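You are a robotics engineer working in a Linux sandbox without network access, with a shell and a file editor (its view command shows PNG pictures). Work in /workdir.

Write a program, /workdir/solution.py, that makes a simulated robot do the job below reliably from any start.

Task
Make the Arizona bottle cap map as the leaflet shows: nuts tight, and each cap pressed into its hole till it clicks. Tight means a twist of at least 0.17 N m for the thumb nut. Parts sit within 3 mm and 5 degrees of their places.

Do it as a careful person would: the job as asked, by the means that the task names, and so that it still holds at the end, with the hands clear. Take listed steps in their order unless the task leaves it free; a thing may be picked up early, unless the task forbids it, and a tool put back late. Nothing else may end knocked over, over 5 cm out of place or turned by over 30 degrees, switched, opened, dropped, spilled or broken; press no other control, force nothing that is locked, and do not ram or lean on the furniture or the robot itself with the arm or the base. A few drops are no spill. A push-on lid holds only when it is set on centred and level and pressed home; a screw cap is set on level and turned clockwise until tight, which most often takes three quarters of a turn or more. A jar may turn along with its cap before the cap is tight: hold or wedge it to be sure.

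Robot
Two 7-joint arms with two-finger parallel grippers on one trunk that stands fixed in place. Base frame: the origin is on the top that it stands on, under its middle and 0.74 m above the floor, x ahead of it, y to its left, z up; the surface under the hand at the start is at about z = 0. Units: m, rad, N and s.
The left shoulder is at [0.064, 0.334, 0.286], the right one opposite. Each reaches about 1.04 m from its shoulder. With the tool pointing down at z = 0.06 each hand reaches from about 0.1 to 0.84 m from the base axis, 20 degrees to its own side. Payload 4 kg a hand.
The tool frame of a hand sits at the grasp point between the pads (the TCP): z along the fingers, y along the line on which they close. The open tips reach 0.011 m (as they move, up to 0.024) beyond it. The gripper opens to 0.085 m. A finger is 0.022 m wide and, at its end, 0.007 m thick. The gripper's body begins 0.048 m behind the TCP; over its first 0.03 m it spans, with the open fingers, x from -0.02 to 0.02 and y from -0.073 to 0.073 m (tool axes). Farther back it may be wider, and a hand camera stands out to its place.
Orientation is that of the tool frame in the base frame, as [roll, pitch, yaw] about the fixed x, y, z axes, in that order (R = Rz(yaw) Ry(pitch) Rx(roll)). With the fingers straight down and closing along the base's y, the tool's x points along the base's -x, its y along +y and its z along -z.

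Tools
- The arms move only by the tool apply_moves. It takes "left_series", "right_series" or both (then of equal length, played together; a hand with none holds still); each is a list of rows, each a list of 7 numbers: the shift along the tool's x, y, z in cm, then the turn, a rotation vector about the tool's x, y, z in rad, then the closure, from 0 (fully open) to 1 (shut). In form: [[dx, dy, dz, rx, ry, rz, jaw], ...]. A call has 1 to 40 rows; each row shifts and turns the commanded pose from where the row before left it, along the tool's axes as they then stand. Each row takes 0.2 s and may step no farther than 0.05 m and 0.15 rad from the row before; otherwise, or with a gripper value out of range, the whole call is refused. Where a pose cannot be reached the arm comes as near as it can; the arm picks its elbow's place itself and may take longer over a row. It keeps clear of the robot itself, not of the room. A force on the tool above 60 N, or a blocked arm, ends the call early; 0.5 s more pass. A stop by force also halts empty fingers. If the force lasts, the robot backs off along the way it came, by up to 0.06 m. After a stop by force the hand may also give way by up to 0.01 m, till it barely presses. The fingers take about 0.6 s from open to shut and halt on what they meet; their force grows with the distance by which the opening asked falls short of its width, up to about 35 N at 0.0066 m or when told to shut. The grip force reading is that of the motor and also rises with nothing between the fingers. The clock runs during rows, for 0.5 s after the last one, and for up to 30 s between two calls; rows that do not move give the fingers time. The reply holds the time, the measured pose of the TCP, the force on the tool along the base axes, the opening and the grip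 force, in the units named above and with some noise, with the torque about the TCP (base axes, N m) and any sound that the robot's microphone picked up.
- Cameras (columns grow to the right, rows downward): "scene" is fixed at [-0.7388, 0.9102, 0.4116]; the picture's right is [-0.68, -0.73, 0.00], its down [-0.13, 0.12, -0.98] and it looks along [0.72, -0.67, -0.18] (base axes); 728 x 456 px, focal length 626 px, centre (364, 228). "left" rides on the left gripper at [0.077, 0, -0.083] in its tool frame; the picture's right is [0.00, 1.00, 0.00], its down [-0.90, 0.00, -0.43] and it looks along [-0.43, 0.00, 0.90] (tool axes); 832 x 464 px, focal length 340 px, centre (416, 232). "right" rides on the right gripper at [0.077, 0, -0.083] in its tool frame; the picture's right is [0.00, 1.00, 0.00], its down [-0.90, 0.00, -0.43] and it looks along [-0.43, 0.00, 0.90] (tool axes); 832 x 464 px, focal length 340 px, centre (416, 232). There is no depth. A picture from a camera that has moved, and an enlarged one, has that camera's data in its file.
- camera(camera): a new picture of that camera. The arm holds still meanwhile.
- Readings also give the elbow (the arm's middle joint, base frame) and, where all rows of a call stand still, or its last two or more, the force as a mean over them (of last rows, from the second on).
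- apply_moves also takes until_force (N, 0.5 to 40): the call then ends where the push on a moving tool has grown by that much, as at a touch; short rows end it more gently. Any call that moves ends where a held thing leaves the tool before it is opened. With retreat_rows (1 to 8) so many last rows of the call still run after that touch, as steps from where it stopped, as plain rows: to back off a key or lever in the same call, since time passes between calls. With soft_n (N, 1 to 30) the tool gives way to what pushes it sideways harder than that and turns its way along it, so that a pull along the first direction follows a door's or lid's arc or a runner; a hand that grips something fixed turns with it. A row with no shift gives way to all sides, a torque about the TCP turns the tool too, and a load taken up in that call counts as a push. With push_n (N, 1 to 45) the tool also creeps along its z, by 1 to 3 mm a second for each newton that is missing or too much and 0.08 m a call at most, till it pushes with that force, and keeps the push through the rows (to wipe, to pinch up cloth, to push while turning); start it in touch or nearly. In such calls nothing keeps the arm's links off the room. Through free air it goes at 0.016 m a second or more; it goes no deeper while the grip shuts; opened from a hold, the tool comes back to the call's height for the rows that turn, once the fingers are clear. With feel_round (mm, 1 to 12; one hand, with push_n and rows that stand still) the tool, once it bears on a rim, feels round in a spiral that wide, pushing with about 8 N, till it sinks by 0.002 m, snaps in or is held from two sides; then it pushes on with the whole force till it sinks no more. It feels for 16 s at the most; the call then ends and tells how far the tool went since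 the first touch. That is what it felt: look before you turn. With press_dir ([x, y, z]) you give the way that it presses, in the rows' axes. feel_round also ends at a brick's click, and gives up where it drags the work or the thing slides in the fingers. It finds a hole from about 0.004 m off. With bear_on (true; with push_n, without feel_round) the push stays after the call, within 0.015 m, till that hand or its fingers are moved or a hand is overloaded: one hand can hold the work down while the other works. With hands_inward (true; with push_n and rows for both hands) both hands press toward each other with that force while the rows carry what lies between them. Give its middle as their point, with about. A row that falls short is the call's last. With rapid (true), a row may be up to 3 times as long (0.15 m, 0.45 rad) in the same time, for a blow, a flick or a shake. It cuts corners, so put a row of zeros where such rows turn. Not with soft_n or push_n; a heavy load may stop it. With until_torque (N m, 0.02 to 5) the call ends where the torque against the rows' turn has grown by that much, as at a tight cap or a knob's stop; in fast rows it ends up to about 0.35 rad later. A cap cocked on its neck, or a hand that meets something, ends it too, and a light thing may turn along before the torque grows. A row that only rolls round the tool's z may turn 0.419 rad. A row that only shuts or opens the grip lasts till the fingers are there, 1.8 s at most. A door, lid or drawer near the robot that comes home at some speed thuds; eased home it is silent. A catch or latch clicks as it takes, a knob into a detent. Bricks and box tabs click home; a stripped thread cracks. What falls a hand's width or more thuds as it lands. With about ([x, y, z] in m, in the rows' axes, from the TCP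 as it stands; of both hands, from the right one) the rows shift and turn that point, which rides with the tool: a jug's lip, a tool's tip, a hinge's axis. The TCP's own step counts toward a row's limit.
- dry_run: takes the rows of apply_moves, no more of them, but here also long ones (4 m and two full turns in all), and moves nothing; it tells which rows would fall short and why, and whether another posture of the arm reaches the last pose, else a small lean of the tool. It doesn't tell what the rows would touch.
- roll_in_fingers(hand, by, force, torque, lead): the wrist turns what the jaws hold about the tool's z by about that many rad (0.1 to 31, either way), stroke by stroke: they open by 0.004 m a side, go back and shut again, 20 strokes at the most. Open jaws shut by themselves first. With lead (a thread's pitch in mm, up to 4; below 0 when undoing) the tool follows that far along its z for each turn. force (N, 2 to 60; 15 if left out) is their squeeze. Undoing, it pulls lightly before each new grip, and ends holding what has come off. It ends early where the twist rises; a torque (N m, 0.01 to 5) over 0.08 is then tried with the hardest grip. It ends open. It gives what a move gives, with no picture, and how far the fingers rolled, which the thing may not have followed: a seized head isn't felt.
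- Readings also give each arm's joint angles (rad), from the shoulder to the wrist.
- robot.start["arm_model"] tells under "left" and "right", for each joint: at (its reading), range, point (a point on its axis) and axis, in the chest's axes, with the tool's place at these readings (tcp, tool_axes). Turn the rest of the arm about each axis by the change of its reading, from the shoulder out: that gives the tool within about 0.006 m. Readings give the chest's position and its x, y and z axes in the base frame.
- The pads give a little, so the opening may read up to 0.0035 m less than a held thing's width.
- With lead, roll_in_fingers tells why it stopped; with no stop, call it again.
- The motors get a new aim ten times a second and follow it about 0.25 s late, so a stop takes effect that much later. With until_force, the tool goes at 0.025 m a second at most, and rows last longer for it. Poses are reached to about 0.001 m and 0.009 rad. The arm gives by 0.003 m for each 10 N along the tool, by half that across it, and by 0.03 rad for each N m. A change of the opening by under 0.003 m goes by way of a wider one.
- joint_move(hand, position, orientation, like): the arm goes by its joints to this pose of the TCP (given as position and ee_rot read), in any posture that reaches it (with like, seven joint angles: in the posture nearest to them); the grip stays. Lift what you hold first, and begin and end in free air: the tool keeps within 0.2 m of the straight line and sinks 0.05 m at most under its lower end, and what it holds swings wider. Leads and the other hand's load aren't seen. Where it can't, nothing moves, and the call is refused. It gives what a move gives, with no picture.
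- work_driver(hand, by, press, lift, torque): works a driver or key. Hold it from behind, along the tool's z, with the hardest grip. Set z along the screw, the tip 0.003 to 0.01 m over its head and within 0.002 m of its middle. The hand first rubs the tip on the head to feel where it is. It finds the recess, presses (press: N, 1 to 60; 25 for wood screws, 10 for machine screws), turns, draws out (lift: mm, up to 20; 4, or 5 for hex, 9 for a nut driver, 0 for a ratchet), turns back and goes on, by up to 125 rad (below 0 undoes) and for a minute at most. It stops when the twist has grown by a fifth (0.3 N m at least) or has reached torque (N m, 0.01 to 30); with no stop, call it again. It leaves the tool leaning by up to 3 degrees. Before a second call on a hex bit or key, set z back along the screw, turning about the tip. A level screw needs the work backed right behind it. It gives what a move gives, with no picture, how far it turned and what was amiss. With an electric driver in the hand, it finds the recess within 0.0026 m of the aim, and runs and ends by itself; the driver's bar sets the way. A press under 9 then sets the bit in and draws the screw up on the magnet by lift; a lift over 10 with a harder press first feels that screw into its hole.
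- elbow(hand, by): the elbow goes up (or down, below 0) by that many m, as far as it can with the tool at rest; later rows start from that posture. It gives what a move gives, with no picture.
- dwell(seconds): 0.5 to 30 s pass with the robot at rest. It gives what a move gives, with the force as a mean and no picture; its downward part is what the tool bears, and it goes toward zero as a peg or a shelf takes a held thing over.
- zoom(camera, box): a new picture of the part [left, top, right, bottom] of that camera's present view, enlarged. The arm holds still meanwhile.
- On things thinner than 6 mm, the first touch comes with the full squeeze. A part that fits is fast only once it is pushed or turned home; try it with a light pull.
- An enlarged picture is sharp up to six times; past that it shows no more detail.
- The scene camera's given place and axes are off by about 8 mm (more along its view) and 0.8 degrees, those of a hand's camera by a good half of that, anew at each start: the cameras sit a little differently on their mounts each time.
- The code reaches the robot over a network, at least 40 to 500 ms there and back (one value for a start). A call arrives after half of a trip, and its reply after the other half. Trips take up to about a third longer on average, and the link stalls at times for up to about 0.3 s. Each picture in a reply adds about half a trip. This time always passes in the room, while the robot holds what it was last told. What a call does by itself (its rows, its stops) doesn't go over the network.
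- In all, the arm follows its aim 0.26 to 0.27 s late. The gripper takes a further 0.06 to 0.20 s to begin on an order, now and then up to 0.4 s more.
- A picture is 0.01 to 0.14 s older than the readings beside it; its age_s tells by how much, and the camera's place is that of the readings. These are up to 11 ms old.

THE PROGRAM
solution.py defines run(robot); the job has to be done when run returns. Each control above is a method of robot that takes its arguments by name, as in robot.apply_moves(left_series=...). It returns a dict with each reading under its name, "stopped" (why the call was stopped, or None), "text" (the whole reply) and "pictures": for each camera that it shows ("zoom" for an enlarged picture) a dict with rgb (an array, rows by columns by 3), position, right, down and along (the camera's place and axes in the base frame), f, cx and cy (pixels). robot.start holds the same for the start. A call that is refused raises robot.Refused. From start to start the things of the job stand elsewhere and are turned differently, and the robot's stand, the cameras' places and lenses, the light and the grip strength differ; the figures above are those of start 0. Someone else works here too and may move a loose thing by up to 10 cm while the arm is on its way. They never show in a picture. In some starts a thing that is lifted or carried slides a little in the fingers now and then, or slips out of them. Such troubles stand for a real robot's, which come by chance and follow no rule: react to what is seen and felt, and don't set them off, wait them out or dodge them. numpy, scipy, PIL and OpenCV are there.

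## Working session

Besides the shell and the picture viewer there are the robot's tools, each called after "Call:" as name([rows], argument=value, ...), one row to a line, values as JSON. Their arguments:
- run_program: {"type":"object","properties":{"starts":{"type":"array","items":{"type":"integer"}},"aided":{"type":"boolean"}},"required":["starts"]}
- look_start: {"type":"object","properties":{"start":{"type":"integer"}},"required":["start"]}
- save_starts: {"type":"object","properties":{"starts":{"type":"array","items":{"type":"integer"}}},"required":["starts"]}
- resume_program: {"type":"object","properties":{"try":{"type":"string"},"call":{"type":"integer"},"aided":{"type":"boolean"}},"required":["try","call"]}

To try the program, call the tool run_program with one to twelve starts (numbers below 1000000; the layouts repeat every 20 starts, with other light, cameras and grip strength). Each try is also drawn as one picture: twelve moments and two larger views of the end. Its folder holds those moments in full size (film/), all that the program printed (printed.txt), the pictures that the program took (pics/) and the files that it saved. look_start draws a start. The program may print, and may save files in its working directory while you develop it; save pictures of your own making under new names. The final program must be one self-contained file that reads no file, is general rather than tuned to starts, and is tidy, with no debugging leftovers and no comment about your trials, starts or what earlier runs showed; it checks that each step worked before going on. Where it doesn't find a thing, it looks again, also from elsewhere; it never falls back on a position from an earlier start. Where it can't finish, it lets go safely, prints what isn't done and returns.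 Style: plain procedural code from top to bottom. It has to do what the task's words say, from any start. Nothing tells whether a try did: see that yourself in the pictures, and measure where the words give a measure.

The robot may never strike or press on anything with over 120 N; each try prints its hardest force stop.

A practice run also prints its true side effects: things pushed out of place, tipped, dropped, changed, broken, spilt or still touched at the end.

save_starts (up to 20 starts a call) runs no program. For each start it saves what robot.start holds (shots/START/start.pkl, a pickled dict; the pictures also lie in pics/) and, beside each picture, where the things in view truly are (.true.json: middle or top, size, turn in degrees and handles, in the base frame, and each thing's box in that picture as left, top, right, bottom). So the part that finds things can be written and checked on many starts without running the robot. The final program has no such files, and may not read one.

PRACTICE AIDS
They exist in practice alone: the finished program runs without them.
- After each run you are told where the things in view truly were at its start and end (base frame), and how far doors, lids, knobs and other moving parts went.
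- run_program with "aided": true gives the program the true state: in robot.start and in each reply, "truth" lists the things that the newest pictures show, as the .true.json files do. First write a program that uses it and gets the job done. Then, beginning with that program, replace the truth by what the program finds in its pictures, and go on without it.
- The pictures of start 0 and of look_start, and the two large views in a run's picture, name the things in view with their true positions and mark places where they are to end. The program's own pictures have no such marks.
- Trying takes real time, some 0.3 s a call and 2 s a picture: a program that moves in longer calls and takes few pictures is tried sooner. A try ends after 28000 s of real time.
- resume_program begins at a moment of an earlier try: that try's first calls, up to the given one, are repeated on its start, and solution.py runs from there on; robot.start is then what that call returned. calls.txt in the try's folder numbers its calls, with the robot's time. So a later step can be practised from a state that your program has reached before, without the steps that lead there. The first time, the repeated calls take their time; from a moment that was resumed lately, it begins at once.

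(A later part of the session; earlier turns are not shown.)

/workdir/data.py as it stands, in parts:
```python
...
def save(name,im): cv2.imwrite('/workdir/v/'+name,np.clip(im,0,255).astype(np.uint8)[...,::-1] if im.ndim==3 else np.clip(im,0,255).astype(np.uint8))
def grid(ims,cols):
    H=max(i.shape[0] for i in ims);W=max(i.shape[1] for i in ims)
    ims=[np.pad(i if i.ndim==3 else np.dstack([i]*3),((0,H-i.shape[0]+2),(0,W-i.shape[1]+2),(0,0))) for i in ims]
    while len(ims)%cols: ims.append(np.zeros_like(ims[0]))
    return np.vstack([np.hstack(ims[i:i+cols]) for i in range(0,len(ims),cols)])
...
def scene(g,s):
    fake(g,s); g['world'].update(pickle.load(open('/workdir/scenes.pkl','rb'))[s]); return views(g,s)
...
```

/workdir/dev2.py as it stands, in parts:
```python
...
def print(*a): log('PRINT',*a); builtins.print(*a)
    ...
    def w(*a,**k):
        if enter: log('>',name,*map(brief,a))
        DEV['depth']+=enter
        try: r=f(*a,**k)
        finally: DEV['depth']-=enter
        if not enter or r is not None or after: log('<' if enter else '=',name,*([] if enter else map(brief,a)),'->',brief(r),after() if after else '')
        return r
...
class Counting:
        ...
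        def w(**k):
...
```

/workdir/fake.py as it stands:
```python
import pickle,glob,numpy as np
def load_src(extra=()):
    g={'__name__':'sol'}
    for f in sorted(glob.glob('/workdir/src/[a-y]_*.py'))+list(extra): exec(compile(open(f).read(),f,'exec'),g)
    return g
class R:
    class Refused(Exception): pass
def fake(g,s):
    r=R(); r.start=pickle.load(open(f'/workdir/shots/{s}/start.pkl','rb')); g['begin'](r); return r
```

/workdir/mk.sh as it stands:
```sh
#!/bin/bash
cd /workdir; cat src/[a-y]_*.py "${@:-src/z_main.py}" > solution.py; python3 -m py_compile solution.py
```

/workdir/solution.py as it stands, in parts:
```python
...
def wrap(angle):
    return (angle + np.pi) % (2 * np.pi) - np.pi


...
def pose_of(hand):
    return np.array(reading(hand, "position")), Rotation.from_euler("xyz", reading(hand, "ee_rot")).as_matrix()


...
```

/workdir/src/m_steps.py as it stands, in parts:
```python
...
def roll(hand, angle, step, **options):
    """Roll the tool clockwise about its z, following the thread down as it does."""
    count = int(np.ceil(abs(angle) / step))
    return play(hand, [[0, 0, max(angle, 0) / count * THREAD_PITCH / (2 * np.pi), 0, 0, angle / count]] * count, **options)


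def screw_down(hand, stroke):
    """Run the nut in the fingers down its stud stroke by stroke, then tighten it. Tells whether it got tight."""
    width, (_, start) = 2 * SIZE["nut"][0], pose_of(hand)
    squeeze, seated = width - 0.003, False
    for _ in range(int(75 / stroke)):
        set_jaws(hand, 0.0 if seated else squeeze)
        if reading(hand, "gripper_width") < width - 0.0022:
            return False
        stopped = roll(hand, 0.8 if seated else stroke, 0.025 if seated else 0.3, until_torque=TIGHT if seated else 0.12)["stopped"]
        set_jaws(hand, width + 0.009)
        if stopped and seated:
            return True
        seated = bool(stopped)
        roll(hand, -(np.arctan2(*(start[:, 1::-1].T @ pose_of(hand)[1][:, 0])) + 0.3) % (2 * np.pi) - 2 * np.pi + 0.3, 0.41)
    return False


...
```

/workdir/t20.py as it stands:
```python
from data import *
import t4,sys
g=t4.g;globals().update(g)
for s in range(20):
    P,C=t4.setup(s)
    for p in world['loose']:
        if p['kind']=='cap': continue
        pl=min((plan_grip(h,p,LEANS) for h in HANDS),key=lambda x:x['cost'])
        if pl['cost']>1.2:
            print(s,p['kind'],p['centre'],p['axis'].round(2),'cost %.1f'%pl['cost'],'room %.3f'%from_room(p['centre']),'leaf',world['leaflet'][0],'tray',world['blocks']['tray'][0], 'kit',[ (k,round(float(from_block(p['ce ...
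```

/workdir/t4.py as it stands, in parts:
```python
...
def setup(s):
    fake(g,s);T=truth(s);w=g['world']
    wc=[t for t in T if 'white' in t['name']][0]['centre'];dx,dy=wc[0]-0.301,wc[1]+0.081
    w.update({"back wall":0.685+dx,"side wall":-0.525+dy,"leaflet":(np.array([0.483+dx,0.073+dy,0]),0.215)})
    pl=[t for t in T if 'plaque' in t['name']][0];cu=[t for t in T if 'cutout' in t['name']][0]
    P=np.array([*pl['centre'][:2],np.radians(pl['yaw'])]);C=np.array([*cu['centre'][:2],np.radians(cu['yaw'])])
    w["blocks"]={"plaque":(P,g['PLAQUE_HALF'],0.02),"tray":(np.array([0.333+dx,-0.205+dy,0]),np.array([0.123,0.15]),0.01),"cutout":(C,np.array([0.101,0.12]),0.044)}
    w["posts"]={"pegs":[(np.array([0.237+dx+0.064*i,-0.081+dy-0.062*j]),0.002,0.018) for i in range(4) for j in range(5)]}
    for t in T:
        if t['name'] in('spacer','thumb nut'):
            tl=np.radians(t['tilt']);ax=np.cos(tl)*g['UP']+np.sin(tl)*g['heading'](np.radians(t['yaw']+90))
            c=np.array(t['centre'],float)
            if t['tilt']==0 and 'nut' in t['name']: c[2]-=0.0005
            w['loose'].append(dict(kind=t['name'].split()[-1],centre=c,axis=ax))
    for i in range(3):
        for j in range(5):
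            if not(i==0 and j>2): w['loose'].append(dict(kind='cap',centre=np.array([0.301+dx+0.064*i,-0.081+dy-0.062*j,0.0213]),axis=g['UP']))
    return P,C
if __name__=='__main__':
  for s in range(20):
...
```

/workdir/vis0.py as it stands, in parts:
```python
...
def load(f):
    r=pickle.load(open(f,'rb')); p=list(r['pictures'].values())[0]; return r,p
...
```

```bash
cd /workdir && python3 - <<'E'
s=open('t4.py').read()
s=s.replace("    return P,C\nif","    sc=pickle.load(open('/workdir/scenes.pkl','rb'))[s];w.update({k:sc[k] for k in('leaflet','side wall','back wall')});w['blocks']['tray']=sc['blocks']['tray']\n    return P,C\nif")
open('t4.py','w').write(s)
E
python3 t20.py; python3 - <<'E'
from data import *
g=load_src();globals().update(g)
ims=[]
for s in (0,4,10,11):
    V=scene(g,s)
    for k in (2,4): ims.append(cv2.resize(V[k]['rgb'],None,fx=.6,fy=.6,interpolation=cv2.INTER_AREA))
save('a.png',grid(ims,4))
E
```

```text
(no output)
```

View /workdir/v/a.png

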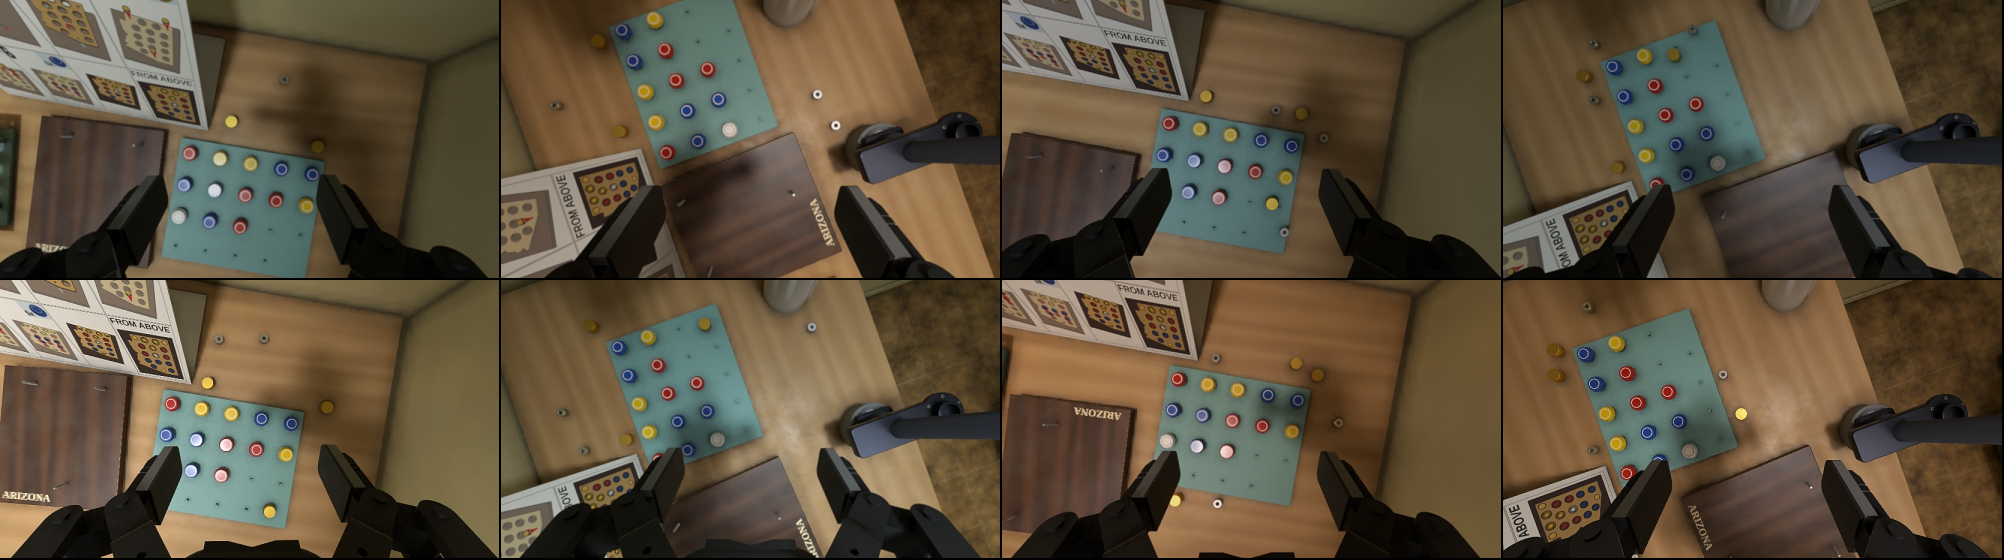

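```bash
cd /workdir && cat > ed.py <<'E'
def sub(f,a,b,n=1):
    p='/workdir/'+(f if f.startswith('dev') else 'src/'+f);s=open(p).read(); assert s.count(a)>=1,(f,a); assert n==0 or s.count(a)==1,('many',f,a); open(p,'w').write(s.replace(a,b))
def fn(f,name,new):
    import re
    p='/workdir/src/'+f;s=open(p).read();m=re.search(r'^def %s\(.*?(?=^def |\Z)'%name,s,re.S|re.M);assert m,name
    open(p,'w').write(s[:m.start()]+(new.strip('\n')+'\n\n\n' if new.strip() else '')+s[m.end():])
E
python3 - <<'E'
from ed import *
sub('m_steps.py','''        roll(hand, -(np.arctan2(*(start[:, 1::-1].T @ pose_of(hand)[1][:, 0])) + 0.3) % (2 * np.pi) - 2 * np.pi + 0.3, 0.41)
''','''        rolled = Rotation.from_matrix(start.T @ pose_of(hand)[1]).as_rotvec()[2]
        roll(hand, -stroke / 2 - wrap(rolled - stroke / 2), 0.41)
''')
sub('m_steps.py','count = int(np.ceil(abs(angle) / step))','count = int(abs(angle) / step) + 1')
E
./mk.sh src/z_main.py dev2.py; cat > und.py <<'E'
import ast,builtins,symtable,sys
s=open('/workdir/solution.py').read();t=symtable.symtable(s,'s','exec');top={x.get_name() for x in t.get_symbols() if x.is_assigned() or x.is_imported() or x.is_namespace()};used=set()
def walk(t):
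    for x in t.get_symbols():
        if x.is_global() and x.is_referenced():
            used.add(x.get_name())
            if x.get_name() not in top and not hasattr(builtins,x.get_name()): print('UNDEFINED',x.get_name(),t.get_name())
    for c in t.get_children(): walk(c)
walk(t);print('unused',sorted(top-used))
E
python3 und.py
```

```text
unused ['copy', 'functools']
```

Call:
run_program(starts=[3,5,12,17], aided=true)

```text
start 3: the program ran to its end; ended at 2576 s after 1997 calls; force stops 0; side effects: none; picture: runs/026_start3/film.png
truly, at the start (base frame, m): map plaque middle [0.331, 0.12, 0.024], turned -97.0 degrees; plywood state cutout middle [0.329, 0.427, 0.041], turned -78.0 degrees; spacer middle [0.516, -0.412, 0.006], turned 23.0 degrees; spacer middle [0.306, -0.188, 0.016], turned -29.0 degrees; spacer middle [0.446, -0.387, 0.006], turned 173.0 degrees; thumb nut middle [0.24, -0.065, 0.008], turned 113.0 degrees; thumb nut middle [0.262, -0.318, 0.018], turned 50.0 degrees; thumb nut middle [0.568, -0.213, 0.008], turned 64.0 degrees; yellow bottle cap middle [0.479, -0.143, 0.021], turned 0.0 degrees; yellow bottle cap middle [0.415, -0.329, 0.021], turned 0.0 degrees; red bottle cap middle [0.479, -0.081, 0.021], turned 0.0 degrees; yellow bottle cap middle [0.479, -0.205, 0.021], turned 0.0 degrees; red bottle cap middle [0.351, -0.205, 0.021], turned 0.0 degrees; red bottle cap middle [0.415, -0.205, 0.021], turned 0.0 degrees; white bottle cap middle [0.351, -0.081, 0.021], turned 0.0 degrees; red bottle cap middle [0.415, -0.267, 0.021], turned 0.0 degrees
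truly, at the end (base frame, m): map plaque middle [0.333, 0.119, 0.024], turned -97.0 degrees; plywood state cutout middle [0.337, 0.119, 0.035], turned -97.0 degrees; thumb nut middle [0.445, 0.163, 0.045], turned -165.0 degrees; thumb nut middle [0.428, 0.025, 0.045], turned 84.0 degrees; thumb nut middle [0.24, 0.109, 0.045], turned -100.0 degrees; yellow bottle cap middle [0.429, 0.067, 0.04], turned -177.0 degrees; yellow bottle cap middle [0.415, -0.329, 0.021], turned 0.0 degrees; red bottle cap middle [0.397, 0.152, 0.039], turned -17.0 degrees; yellow bottle cap middle [0.479, -0.205, 0.021], turned 0.0 degrees; red bottle cap middle [0.351, -0.205, 0.021], turned 0.0 degrees; red bottle cap middle [0.351, 0.157, 0.039], turned 86.0 degrees; white bottle cap middle [0.351, -0.081, 0.021], turned 0.0 degrees; red bottle cap middle [0.415, -0.267, 0.021], turned 0.0 degrees; blue bottle cap middle [0.415, -0.143, 0.021], turned 0.0 degrees; blue bottle cap middle [0.479, -0.329, 0.021], turned 0.0 degrees; blue bottle cap middle [0.479, -0.267, 0.021], turned 0.0 degrees
yellow 1: the yellow slipped out of the left hand
yellow 1: no yellow part could be picked up
yellow 1: no yellow part could be picked up
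yellow 1: no yellow part could be picked up
yellow 1: no yellow part could be picked up
yellow 1: no yellow part could be picked up
yellow 1: no yellow part could be picked up
yellow 1: no yellow part could be picked up
Stopped: too many tries went wrong
Not done: yellow 1, yellow 2, yellow 4, red 5, white 7, red 8, blue 9, blue 10, blue 11, blue 12, blue 13

start 5: the program ran to its end; ended at 344 s after 197 calls; force stops 0; side effects: none; picture: runs/026_start5/film.png
truly, at the start (base frame, m): map plaque middle [0.325, 0.113, 0.024], turned -91.0 degrees; plywood state cutout middle [0.329, 0.378, 0.041], turned -85.0 degrees; spacer middle [0.262, -0.401, 0.006], turned -81.0 degrees; spacer middle [0.313, -0.27, 0.016], turned 101.0 degrees; spacer middle [0.586, -0.182, 0.006], turned -130.0 degrees; thumb nut middle [0.253, -0.132, 0.018], turned 137.0 degrees; thumb nut middle [0.153, -0.101, 0.008], turned -142.0 degrees; thumb nut middle [0.522, -0.298, 0.008], turned 142.0 degrees; yellow bottle cap middle [0.429, -0.143, 0.021], turned 0.0 degrees; yellow bottle cap middle [0.365, -0.329, 0.021], turned 0.0 degrees; red bottle cap middle [0.429, -0.081, 0.021], turned 0.0 degrees; yellow bottle cap middle [0.429, -0.205, 0.021], turned 0.0 degrees; red bottle cap middle [0.301, -0.205, 0.021], turned 0.0 degrees; red bottle cap middle [0.365, -0.205, 0.021], turned 0.0 degrees; white bottle cap middle [0.301, -0.081, 0.021], turned 0.0 degrees; red bottle cap middle [0.365, -0.267, 0.021], turned 0.0 degrees
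truly, at the end (base frame, m): map plaque middle [0.325, 0.113, 0.024], turned -91.0 degrees; plywood state cutout middle [0.329, 0.378, 0.041], turned -85.0 degrees; spacer middle [0.234, 0.094, 0.026], turned 37.0 degrees; spacer middle [0.432, 0.169, 0.026], turned 179.0 degrees; spacer middle [0.53, -0.156, 0.006], turned -62.0 degrees; thumb nut middle [0.253, -0.132, 0.018], turned 137.0 degrees; thumb nut middle [0.153, -0.101, 0.008], turned -142.0 degrees; thumb nut middle [0.522, -0.298, 0.008], turned 142.0 degrees; yellow bottle cap middle [0.429, -0.143, 0.021], turned 0.0 degrees; yellow bottle cap middle [0.365, -0.329, 0.021], turned 0.0 degrees; red bottle cap middle [0.429, -0.081, 0.021], turned 0.0 degrees; yellow bottle cap middle [0.429, -0.205, 0.021], turned 0.0 degrees; red bottle cap middle [0.301, -0.205, 0.021], turned 0.0 degrees; red bottle cap middle [0.365, -0.205, 0.021], turned 0.0 degrees; white bottle cap middle [0.301, -0.081, 0.021], turned 0.0 degrees; red bottle cap middle [0.365, -0.267, 0.021], turned 0.0 degrees
spacer 2: the spacer slipped out of the right hand
spacer 2: no hand can get at a spacer part
spacer 2: no hand can get at a spacer part
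spacer 2: no hand can get at a spacer part
spacer 2: no hand can get at a spacer part
spacer 2: no hand can get at a spacer part
spacer 2: no hand can get at a spacer part
spacer 2: no hand can get at a spacer part
Stopped: too many tries went wrong
Not done: spacer 2, cutout 1, nut 1, nut 2, nut 3, yellow 1, yellow 2, red 3, yellow 4, red 5, red 6, white 7, red 8, blue 9, blue 10, blue 11, blue 12, blue 13

start 12: the program ran to its end; ended at 394 s after 238 calls; force stops 0; side effects: none; picture: runs/026_start12/film.png
truly, at the start (base frame, m): map plaque middle [0.315, 0.001, 0.024], turned -96.0 degrees; plywood state cutout middle [0.287, 0.309, 0.041], turned -101.0 degrees; spacer middle [0.408, -0.535, 0.006], turned -34.0 degrees; spacer middle [0.274, -0.501, 0.006], turned 157.0 degrees; spacer middle [0.159, -0.33, 0.006], turned -145.0 degrees; thumb nut middle [0.515, -0.308, 0.008], turned -172.0 degrees; thumb nut middle [0.138, -0.252, 0.008], turned 126.0 degrees; thumb nut middle [0.192, -0.326, 0.012], turned -88.0 degrees; yellow bottle cap middle [0.429, -0.243, 0.021], turned 0.0 degrees; yellow bottle cap middle [0.365, -0.429, 0.021], turned 0.0 degrees; red bottle cap middle [0.429, -0.181, 0.021], turned 0.0 degrees; yellow bottle cap middle [0.429, -0.305, 0.021], turned 0.0 degrees; red bottle cap middle [0.301, -0.305, 0.021], turned 0.0 degrees; red bottle cap middle [0.365, -0.305, 0.021], turned 0.0 degrees; white bottle cap middle [0.301, -0.181, 0.021], turned 0.0 degrees; red bottle cap middle [0.365, -0.367, 0.021], turned 0.0 degrees
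truly, at the end (base frame, m): map plaque middle [0.315, 0.001, 0.024], turned -96.0 degrees; plywood state cutout middle [0.287, 0.309, 0.041], turned -101.0 degrees; spacer middle [0.408, -0.535, 0.006], turned -34.0 degrees; spacer middle [0.426, 0.046, 0.026], turned 173.0 degrees; spacer middle [0.223, -0.011, 0.026], turned -145.0 degrees; thumb nut middle [0.515, -0.308, 0.008], turned -172.0 degrees; thumb nut middle [0.138, -0.252, 0.008], turned 126.0 degrees; thumb nut middle [0.192, -0.326, 0.012], turned -88.0 degrees; yellow bottle cap middle [0.429, -0.243, 0.021], turned 0.0 degrees; yellow bottle cap middle [0.365, -0.429, 0.021], turned 0.0 degrees; red bottle cap middle [0.429, -0.181, 0.021], turned 0.0 degrees; yellow bottle cap middle [0.429, -0.305, 0.021], turned 0.0 degrees; red bottle cap middle [0.301, -0.305, 0.021], turned 0.0 degrees; red bottle cap middle [0.365, -0.305, 0.021], turned 0.0 degrees; white bottle cap middle [0.301, -0.181, 0.021], turned 0.0 degrees; red bottle cap middle [0.365, -0.367, 0.021], turned 0.0 degrees
spacer 2: no hand can get at a spacer part
spacer 2: no hand can get at a spacer part
spacer 2: no hand can get at a spacer part
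spacer 2: no hand can get at a spacer part
spacer 2: no hand can get at a spacer part
spacer 2: no hand can get at a spacer part
spacer 2: no hand can get at a spacer part
spacer 2: no hand can get at a spacer part
Stopped: too many tries went wrong
Not done: spacer 2, cutout 1, nut 1, nut 2, nut 3, yellow 1, yellow 2, red 3, yellow 4, red 5, red 6, white 7, red 8, blue 9, blue 10, blue 11, blue 12, blue 13

start 17: the program ran to its end; ended at 1064 s after 771 calls; force stops 0; side effects: none; picture: runs/026_start17/film.png
truly, at the start (base frame, m): map plaque middle [0.35, 0.073, 0.024], turned 98.0 degrees; plywood state cutout middle [0.383, 0.333, 0.041], turned -90.0 degrees; spacer middle [0.267, -0.195, 0.016], turned -149.0 degrees; spacer middle [0.195, -0.13, 0.006], turned -71.0 degrees; spacer middle [0.243, -0.366, 0.008], turned 92.0 degrees; thumb nut middle [0.245, -0.272, 0.008], turned 118.0 degrees; thumb nut middle [0.36, -0.473, 0.008], turned -45.0 degrees; thumb nut middle [0.272, -0.125, 0.018], turned 33.0 degrees; yellow bottle cap middle [0.479, -0.193, 0.021], turned 0.0 degrees; yellow bottle cap middle [0.415, -0.379, 0.021], turned 0.0 degrees; red bottle cap middle [0.479, -0.131, 0.021], turned 0.0 degrees; yellow bottle cap middle [0.479, -0.255, 0.021], turned 0.0 degrees; red bottle cap middle [0.351, -0.255, 0.021], turned 0.0 degrees; red bottle cap middle [0.415, -0.255, 0.021], turned 0.0 degrees; white bottle cap middle [0.351, -0.131, 0.021], turned 0.0 degrees; red bottle cap middle [0.415, -0.317, 0.021], turned 0.0 degrees
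truly, at the end (base frame, m): map plaque middle [0.35, 0.073, 0.024], turned 98.0 degrees; plywood state cutout middle [0.383, 0.333, 0.041], turned -90.0 degrees; spacer middle [0.234, 0.139, 0.026], turned -171.0 degrees; spacer middle [0.438, 0.106, 0.026], turned 8.0 degrees; spacer middle [0.243, -0.366, 0.008], turned 92.0 degrees; thumb nut middle [0.245, -0.272, 0.008], turned 118.0 degrees; thumb nut middle [0.36, -0.473, 0.008], turned -45.0 degrees; thumb nut middle [0.272, -0.125, 0.018], turned 33.0 degrees; yellow bottle cap middle [0.479, -0.193, 0.021], turned 0.0 degrees; yellow bottle cap middle [0.415, -0.379, 0.021], turned 0.0 degrees; red bottle cap middle [0.479, -0.131, 0.021], turned 0.0 degrees; yellow bottle cap middle [0.479, -0.255, 0.021], turned 0.0 degrees; red bottle cap middle [0.351, -0.255, 0.021], turned 0.0 degrees; red bottle cap middle [0.415, -0.255, 0.021], turned 0.0 degrees; white bottle cap middle [0.351, -0.131, 0.021], turned 0.0 degrees; red bottle cap middle [0.415, -0.317, 0.021], turned 0.0 degrees
spacer 3: the spacer does not slide down its stud
spacer 1: no spacer part could be picked up
spacer 1: no spacer part could be picked up
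spacer 1: no spacer part could be picked up
spacer 1: no spacer part could be picked up
spacer 1: no spacer part could be picked up
spacer 1: no spacer part could be picked up
spacer 1: no spacer part could be picked up
spacer 1: no spacer part could be picked up
Stopped: too many tries went wrong
Not done: spacer 1, cutout 1, nut 1, nut 2, nut 3, yellow 1, yellow 2, red 3, yellow 4, red 5, red 6, white 7, red 8, blue 9, blue 10, blue 11, blue 12, blue 13
```

```bash
cd /workdir; tail -qn1 runs/026_*/log.txt; head -150 runs/026_start3/log.txt | cut -c1-200
```

```text
 238  394.2 END real 515 cpu 38
 771 1064.1 END real 1393 cpu 123
1997 2575.7 END real 3568 cpu 86
 197  343.7 END real 446 cpu 37
   0    0.0 > survey
   2    3.6 . > overview
  15   50.7 . < overview -> [V6,V8,V10,V13,V15] 
  15   50.7 . = fit_mount right [V13,V15] -> True {'right': array([ 0.002 ,  0.0015, -0.0001,  0.0079,  0.0033, -0.0004]), 'left': array([0., 0., 0., 0., 0., 0.])}
  15   50.7 . = fit_mount left [V6,V8,V10] -> True {'right': array([ 0.002 ,  0.0015, -0.0001,  0.0079,  0.0033, -0.0004]), 'left': array([ 0.0001,  0.0015,  0.    ,  0.0024, -0.0033,  0.002 ])}
  15   50.7 . = find_room [V6,V8,V10,V13,V15] -> None ((array([ 0.5424,  0.118 , -0.0175]), 0.215), np.float64(-0.5339999999999998), np.float64(0.7430000000000001))
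  15   50.7 . > calibrate right [V6,V8,V10,V13,V15]
  23   88.1 . . = fit_mount right L6 -> True {'right': array([ 0.0019,  0.0019,  0.0057,  0.0075,  0.0027, -0.0055]), 'left': array([ 0.0001,  0.0015,  0.    ,  0.0024, -0.0033,  0.002 ])}
  23   88.1 . > calibrate left L9
  33  122.4 . . = fit_mount left L7 -> True {'right': array([ 0.0019,  0.0019,  0.0057,  0.0075,  0.0027, -0.0055]), 'left': array([ 0.0001,  0.0009, -0.0003,  0.0012, -0.0031,  0.0028])}
  33  122.4 . = list_caps L13 -> None Counter({'blue': 5, 'red': 4, 'yellow': 3, 'white': 1})
  33  122.4 . > inspect A25 0.0150
  34  122.4 . . = identify V34 [ 0.306 -0.19   0.019] 0.0150 [spacer,nut] -> spacer([ 0.3062 -0.1883  0.016 ] 0.54) 
  36  129.6 . . = identify V36 [ 0.262  -0.32    0.0147] 0.0150 [spacer,nut] -> nut([ 0.2618 -0.3186  0.0175] 0.70) 
  37  129.6 . . = identify V37 [ 0.266  -0.342   0.0167] 0.0150 [spacer,nut] -> None 
  38  129.6 . . = identify V38 [ 0.446 -0.388  0.009] 0.0150 [spacer,nut] -> spacer([ 0.4455 -0.3878  0.006 ] 0.54) 
  40  133.4 . . = identify V40 [ 0.568 -0.214  0.009] 0.0150 [spacer,nut] -> nut([ 0.5678 -0.2134  0.0075] 0.65) 
  41  133.4 . . = identify V41 [ 0.536 -0.084  0.009] 0.0150 [spacer,nut] -> None 
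  43  136.9 . . = identify V43 [ 0.24  -0.066  0.009] 0.0150 [spacer,nut] -> nut([ 0.24   -0.0656  0.0075] 0.72) 
  45  141.5 . . = identify V45 [ 0.516 -0.414  0.009] 0.0150 [spacer] -> spacer([ 0.5155 -0.4134  0.006 ] 0.53) 
  45  141.5 . > locate_map
  47  145.6 . . = fit_board [V47]  [ 0.3357  0.1238 -1.7017] 0.0200 -> [[ 0.3368  0.1202 -1.6861],0.4854] 
  53  152.3 . . = fit_board [V49,V51,V53]  [ 0.3368  0.1202 -1.6861] 0.0470 [0.0030,0.0015,0.0008,0.0005] -> [[ 0.3359  0.1195 -1.6964],0.4894] 
  53  152.3 > fit_spacer spacer 0
  53  152.3 . = best_grip spacer [0.4432 0.1625 0.026 ] -> plan(left 0.07 lean 0 side -135 tcp [ 0.3062 -0.1883  0.0368]) 
  56  158.5 . = identify V56 [ 0.3062 -0.1883  0.016 ] 0.0220 [spacer] [0. 0. 1.] -> spacer([ 0.3065 -0.188   0.016 ] 0.54) 
  68  172.5 . = pick spacer([ 0.3065 -0.188   0.016 ] 0.54) plan(left 0.07 lean 0 side -135 tcp [ 0.3065 -0.188   0.0368]) -> False 
  68  172.5 . = best_grip spacer [0.4432 0.1625 0.026 ] -> plan(left 0.01 lean 0 side -135 tcp [ 0.3065 -0.188   0.0368]) 
  71  174.9 . = identify V71 [ 0.3065 -0.188   0.016 ] 0.0220 [spacer] [0. 0. 1.] -> None 
  71  174.9 . > inspect [[ 0.3065 -0.188   0.016 ]] 0.0450
  72  174.9 . . = identify V72 [ 0.3065 -0.188   0.016 ] 0.0450 [spacer] -> None 
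  74  177.5 . > inspect A5 0.0150
  75  177.5 . . = identify V75 [ 0.266  -0.344   0.0165] 0.0150 [spacer] -> None 
  76  177.5 . . = identify V76 [ 0.334 -0.276  0.019] 0.0150 [spacer] -> spacer([ 0.3338 -0.2753  0.016 ] 0.47) 
  76  177.5 . > inspect A12 0.0450
  76  177.5 . = best_grip spacer [0.4432 0.1625 0.026 ] -> plan(left 0.03 lean 0 side -120 tcp [ 0.3338 -0.2753  0.0368]) 
  79  182.3 . = identify V79 [ 0.3338 -0.2753  0.016 ] 0.0220 [spacer] [0. 0. 1.] -> spacer([ 0.3337 -0.2753  0.016 ] 0.51) 
  89  192.5 .   ! l z 0.0368 F [0.1, -0.3, -0.8] Mz 0.01 w 0.0175 g 32.2  
  91  196.6 . = pick spacer([ 0.3337 -0.2753  0.016 ] 0.51) plan(left 0.03 lean 0 side -120 tcp [ 0.3337 -0.2753  0.0368]) -> True 
  93  200.3 . = find_stud left 0 -> None [ 0.3362  0.1195 -1.6964]
  98  204.2 . = refit_held -> None held(spacer [ 0.0004 -0.      0.021 ] ax [ 0.006 -0.    -1.   ])
 103  216.5 . = lower [0.4434 0.1625 0.026 ] 0.0340 5 0.2000 -> -0.0005 
 106  219.4 . = seen_on_seat left spacer 0 -> spacer([0.4437 0.1626 0.026 ] 0.45) 
 106  219.4 > fit_spacer spacer 2
 106  219.4 . = best_grip spacer [0.2382 0.1098 0.026 ] -> plan(right 0.07 lean 0 side -150 tcp [ 0.5155 -0.4134  0.0268]) 
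 110  229.7 . = identify V110 [ 0.5155 -0.4134  0.006 ] 0.0220 [spacer] [0. 0. 1.] -> spacer([ 0.5153 -0.4123  0.006 ] 0.50) 
 119  238.9 .   ! r z 0.0268 F [0.8, 0.9, 0.6] Mz 0.02 w 0.0175 g 33.0  
 121  242.8 . = pick spacer([ 0.5153 -0.4123  0.006 ] 0.50) plan(right 0.07 lean 0 side -150 tcp [ 0.5153 -0.4123  0.0268]) -> True 
 123  247.3 . = find_stud right 2 -> None [ 0.3358  0.1196 -1.6964]
 128  251.3 . = refit_held -> None held(spacer [-0.      0.0003  0.0207] ax [ 0.003 -0.001 -1.   ])
 133  263.3 . = lower [0.2378 0.1099 0.026 ] 0.0340 5 0.2000 -> 0.0001 
 136  265.9 . = seen_on_seat right spacer 2 -> spacer([0.2385 0.1097 0.026 ] 0.44) 
 136  265.9 > fit_spacer spacer 1
 136  265.9 . = best_grip spacer [0.4256 0.0248 0.026 ] -> plan(right 0.14 lean 0 side -60 tcp [ 0.4455 -0.3878  0.0268]) 
 139  272.0 . = identify V139 [ 0.4455 -0.3878  0.006 ] 0.0220 [spacer] [0. 0. 1.] -> spacer([ 0.445  -0.3872  0.006 ] 0.59) 
 146  279.5 .   ! r z 0.027 F [0.5, -0.3, -0.2] Mz 0.02 w 0.0176 g 32.6  
 148  283.6 . = pick spacer([ 0.445  -0.3872  0.006 ] 0.59) plan(right 0.14 lean 0 side -60 tcp [ 0.445  -0.3872  0.0268]) -> True 
 150  286.8 . = find_stud right 1 -> None [ 0.3357  0.1195 -1.6964]
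 155  290.7 . = refit_held -> None held(spacer [-0.0006  0.0001  0.0213] ax [ 0.018 -0.006 -1.   ])
 160  303.1 . = lower [0.4255 0.0247 0.026 ] 0.0340 5 0.2000 -> -0.0004 
 163  305.8 . = seen_on_seat right spacer 1 -> spacer([0.4269 0.0245 0.026 ] 0.39) 
 163  305.8 > fit_cutout_on_studs cutout 0
 163  305.8 . > locate_map
 165  308.0 . . = fit_board [V165]  [ 0.3357  0.1195 -1.6964] 0.0200 -> [[ 0.3384  0.119  -1.6954],0.6164] 
 169  310.2 . . = fit_board [V166,V167,V169]  [ 0.3384  0.119  -1.6954] 0.0470 [0.0030,0.0015,0.0008,0.0005] -> [[ 0.3358  0.1196 -1.6971],0.4621] 
 169  310.2 . > locate_cutout
 171  315.4 . . = fit_cutout V171 [0.33  0.429 0.044] z[0. 0. 1.] -> [[0.3288 0.4269 0.0446],z[-0.001  0.003  1.   ],0.6887] 
 171  315.4 . = plan_cutout -> plan(left 0.41 lean 0 side 12 tcp [0.3348 0.4419 0.0707]) 
 171  315.4 . > take_cutout plan(left 0.41 lean 0 side 12 tcp [0.3348 0.4419 0.0707])
 176  328.2 . . = fit_cutout V176 [0.3288 0.4269 0.0446] z[-0.001  0.003  1.   ] [0.0040,0.0020,0.0010] -> [[0.3293 0.4269 0.044 ],z[ 0.001 -0.     1.   ],0.6895] 
 184  339.4 . .   ! l z 0.055 F [0.4, 1.0, 1.3] Mz 0.02 w 0.0359 g 32.7  
 191  350.0 . = fit_cutout V191 [-0.0095  0.0134  0.011 ] z[ 0.005  0.002 -1.   ] [0.0040,0.0020,0.0010] -> [[-0.0088  0.0132  0.0131],z[ 0.005  0.011 -1.   ],0.5765] 
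 196  360.4 . = lower_cutout [ 0.3358  0.1196 -1.6971] 0.0380 0.0250 -> -0.0001 
 199  363.2 . = fit_cutout V199 [0.3358 0.1196 0.038 ] z[0. 0. 1.] [0.0040,0.0020,0.0010] -> [[0.3355 0.119  0.038 ],z[ 0.001 -0.     1.   ],0.6528] 
 199  363.2 > fit_nut nut 0
 199  363.2 . = best_grip nut [0.4431 0.1625 0.0455] -> plan(left 0.03 lean 0 side -15 tcp [ 0.24   -0.0656  0.0284]) 
 202  367.2 . = identify V202 [ 0.24   -0.0656  0.0075] 0.0220 [nut] [0. 0. 1.] -> nut([ 0.2402 -0.0651  0.0075] 0.73) 
 212  377.4 .   ! l z 0.0289 F [-0.6, 0.6, 0.6] Mz -0.03 w 0.0245 g 33.2  
 214  381.2 . = pick nut([ 0.2402 -0.0651  0.0075] 0.73) plan(left 0.03 lean 0 side -15 tcp [ 0.2402 -0.0651  0.0284]) -> True 
 214  381.2 . = plan_roll left [0.4431 0.1625 0.0455] -> [[ 0.4091  0.4822  0.      1.8714  0.0002  0.788  -1.8   ],3.6000] 
 216  384.8 . = fit_board [V216]  [ 0.3358  0.1196 -1.6971] 0.0380 -> [[ 0.3356  0.1191 -1.6942],0.6251] 
 217  384.8 . = find_stud left 0 -> None [ 0.3361  0.1195 -1.6942]
 222  389.2 . = refit_held -> None held(nut [ 0.     -0.      0.0209] ax [-0.001  0.002 -1.   ])
 227  396.2 . = lower [0.4432 0.1628 0.0455] 0.0170 4 0.1000 -> 0.0066 
 227  396.2 . > screw_down left 3.6000
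 228  396.2 . .   ! l z 0.0729 F [-0.4, -0.1, -0.5] Mz 0.03 w 0.0245 g 7.8  
 229  397.6 . .   ! l z 0.0729 F [-1.4, 0.9, -0.6] Mz -0.01 w 0.0245 g 9.1  
 232  405.7 . .   ! l z 0.073 F [-0.3, 0.8, 0.4] Mz 0.01 w 0.0243 g 5.9  
 233  406.9 . .   ! l z 0.0725 F [3.1, 1.0, 0.3] Mz 0.02 w 0.0243 g 9.1  
 236  416.3 . .   ! l z 0.0727 F [-0.8, 0.5, 0.6] Mz 0.0 w 0.0245 g 7.3  
 237  417.4 . .   ! l z 0.0722 F [-0.4, 0.5, 0.3] Mz 0.0 w 0.0245 g 9.3  
 240  425.4 . .   ! l z 0.0733 F [0.3, 0.0, -0.5] Mz -0.01 w 0.0249 g 9.7  
 241  426.5 . .   ! l z 0.072 F [1.2, 0.2, -0.5] Mz -0.08 w 0.0244 g 8.2  
 244  436.1 . .   ! l z 0.073 F [-1.4, 1.0, 1.1] Mz 0.01 w 0.0245 g 7.5  
 245  437.2 . .   ! l z 0.0722 F [0.2, -0.6, -0.4] Mz 0.01 w 0.0245 g 9.1  
 248  446.6 . .   ! l z 0.073 F [-0.4, -1.2, 0.6] Mz 0.02 w 0.0248 g 9.6  
 249  447.7 . .   ! l z 0.0721 F [-1.1, 1.5, -0.2] Mz 0.0 w 0.0248 g 7.8  
 252  455.6 . .   ! l z 0.0731 F [0.6, -0.6, -0.8] Mz -0.01 w 0.0244 g 9.4  
 253  456.7 . .   ! l z 0.0722 F [1.9, 1.1, -0.4] Mz 0.0 w 0.0244 g 10.1  
 256  464.7 . .   ! l z 0.0726 F [-0.5, 0.3, -0.1] Mz 0.0 w 0.0247 g 9.4  
 257  465.8 . .   ! l z 0.0727 F [0.0, 0.3, -0.8] Mz -0.04 w 0.0247 g 9.0  
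 260  475.3 . .   ! l z 0.073 F [1.8, -0.2, 0.5] Mz 0.01 w 0.0243 g 6.4  
 261  476.4 . .   ! l z 0.0726 F [0.2, 1.8, 0.7] Mz 0.05 w 0.0243 g 9.0  
 264  484.6 . .   ! l z 0.0731 F [-0.8, 0.0, -0.1] Mz -0.03 w 0.0248 g 9.2  
 265  485.9 . .   ! l z 0.072 F [0.1, 0.0, -0.2] Mz -0.02 w 0.0242 g 9.1  
 268  495.3 . .   ! l z 0.0729 F [0.2, -0.6, 0.7] Mz 0.03 w 0.0245 g 9.6  
 269  496.4 . .   ! l z 0.0726 F [0.2, 0.5, 0.3] Mz -0.04 w 0.0242 g 9.6 stopped in row 10 (left hand): the torque grew by the amount asked; the commanded pose is now the measured one 
 272  502.7 . .   ! l z 0.0723 F [-0.4, 1.0, 0.4] Mz 0.03 w 0.0242 g 32.8  
 273  504.0 . .   ! l z 0.0722 F [-0.1, -0.5, 0.7] Mz -0.2 w 0.0242 g 32.7 stopped in row 7 (left hand): the torque grew by the amount asked; the commanded pose is now the measured one 
 274  509.1 . < screw_down -> True 
 277  511.8 . = fit_board [V277]  [ 0.3361  0.1195 -1.6942] 0.0380 -> [[ 0.3359  0.1192 -1.6944],0.6695] 
 283  519.9 . = touch left [0.4431 0.1624 0.053 ] 3 -> 0.0529 
 284  521.2 > fit_nut nut 2
 284  521.2 . = best_grip nut [0.2379 0.1093 0.0455] -> plan(right 0.08 lean 0 side -30 tcp [ 0.5678 -0.2134  0.0284]) 
 288  531.6 . = identify V288 [ 0.5678 -0.2134  0.0075] 0.0220 [nut] [0. 0. 1.] -> nut([ 0.5674 -0.2133  0.0075] 0.66) 
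 298  541.5 .   ! r z 0.0284 F [0.4, 0.5, 0.7] Mz -0.01 w 0.0245 g 32.6  
 300  545.6 . = pick nut([ 0.5674 -0.2133  0.0075] 0.66) plan(right 0.08 lean 0 side -30 tcp [ 0.5674 -0.2133  0.0284]) -> True 
 300  545.6 . = plan_roll right [0.2379 0.1093 0.0455] -> [[ 1.1831  0.5828  0.      1.6784 -0.      0.8805  1.8   ],3.6000] 
 302  553.8 . = fit_board [V302]  [ 0.3359  0.1192 -1.6944] 0.0380 -> [[ 0.3351  0.1192 -1.6927],0.5657] 
 303  553.8 . = find_stud right 2 -> None [ 0.336   0.1202 -1.6927]
 308  558.1 . = refit_held -> None held(nut [ 0.0013 -0.0002  0.0205] ax [-0.005 -0.002 -1.   ])
 310  562.5 . = lower [0.2381 0.1102 0.0455] 0.0170 4 0.1000 -> 0.0063 
 310  562.5 . > screw_down right 3.6000
 311  562.5 . .   ! r z 0.0722 F [-2.6, -0.5, 1.5] Mz -0.04 w 0.0244 g 7.3  
 312  563.9 . .   ! r z 0.0718 F [-4.1, -0.8, -0.3] Mz 0.0 w 0.0244 g 7.5  
 315  573.0 . .   ! r z 0.0722 F [-0.7, -1.7, -0.1] Mz 0.04 w 0.0242 g 7.1  
 316  574.0 . .   ! r z 0.0713 F [-2.7, -2.4, 0.1] Mz -0.01 w 0.0242 g 9.3  
 319  582.2 . .   ! r z 0.0721 F [0.6, -2.6, 0.5] Mz 0.02 w 0.0247 g 10.1  
 320  583.3 . .   ! r z 0.0713 F [-2.3, -1.9, 0.5] Mz 0.01 w 0.0248 g 8.4  
 323  591.4 . .   ! r z 0.0723 F [-0.9, -1.7, -0.7] Mz 0.0 w 0.0242 g 7.2  
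 324  592.6 . .   ! r z 0.0714 F [-2.9, -2.3, -1.1] Mz -0.03 w 0.0242 g 9.4  
 327  600.7 . .   ! r z 0.0724 F [1.3, -2.5, 1.2] Mz 0.02 w 0.0247 g 9.8  
 328  601.8 . .   ! r z 0.0716 F [-0.3, -0.4, 0.2] Mz 0.0 w 0.0247 g 8.4  
 331  610.0 . .   ! r z 0.0727 F [-0.4, 0.2, 0.3] Mz -0.01 w 0.0242 g 6.5  
 332  611.1 . .   ! r z 0.0715 F [-2.5, -1.7, -0.5] Mz -0.05 w 0.0242 g 8.4  
 335  619.0 . .   ! r z 0.0722 F [0.7, 0.2, -0.4] Mz 0.01 w 0.0249 g 9.9  
 336  620.1 . .   ! r z 0.0717 F [0.5, 0.6, 0.3] Mz 0.0 w 0.0249 g 8.5  
 339  629.8 . .   ! r z 0.0727 F [-0.1, -1.5, 1.1] Mz -0.05 w 0.0244 g 9.4  
 340  630.9 . .   ! r z 0.0728 F [-1.5, -1.6, 2.3] Mz 0.0 w 0.0244 g 9.2  
 343  638.7 . .   ! r z 0.0725 F [0.3, -2.7, 1.5] Mz 0.02 w 0.025 g 9.4  
 344  639.8 . .   ! r z 0.0723 F [-2.0, -2.9, -0.3] Mz -0.03 w 0.0243 g 8.5  
 347  648.2 . .   ! r z 0.0723 F [-0.1, -0.9, -0.5] Mz -0.02 w 0.0247 g 9.3  
 348  649.3 . .   ! r z 0.0719 F [-0.1, -1.1, 2.0] Mz 0.05 w 0.0244 g 9.0  
 351  657.5 . .   ! r z 0.0725 F [0.4, -0.5, 0.4] Mz 0.0 w 0.0247 g 9.7  
 352  658.6 . .   ! r z 0.0723 F [0.4, 0.0, -0.2] Mz 0.01 w 0.0242 g 9.5 stopped in row 11 (right hand): the torque grew by the amount asked; the commanded pose is now the measured on 
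 355  665.2 . .   ! r z 0.0727 F [1.3, -3.5, 1.1] Mz 0.01 w 0.0249 g 32.9  
 356  666.5 . .   ! r z 0.0726 F [-1.3, 0.1, 0.3] Mz -0.06 w 0.0249 g 32.8 stopped in row 8 (right hand): the torque grew by the amount asked; the commanded pose is now the measured one 
 357  672.1 . < screw_down -> True 
 360  674.8 . = fit_board [V360]  [ 0.336   0.1202 -1.6927] 0.0380 -> [[ 0.3359  0.1188 -1.6864],0.6326] 
 366  683.2 . = touch right [0.238  0.1081 0.053 ] 3 -> 0.0528 
```

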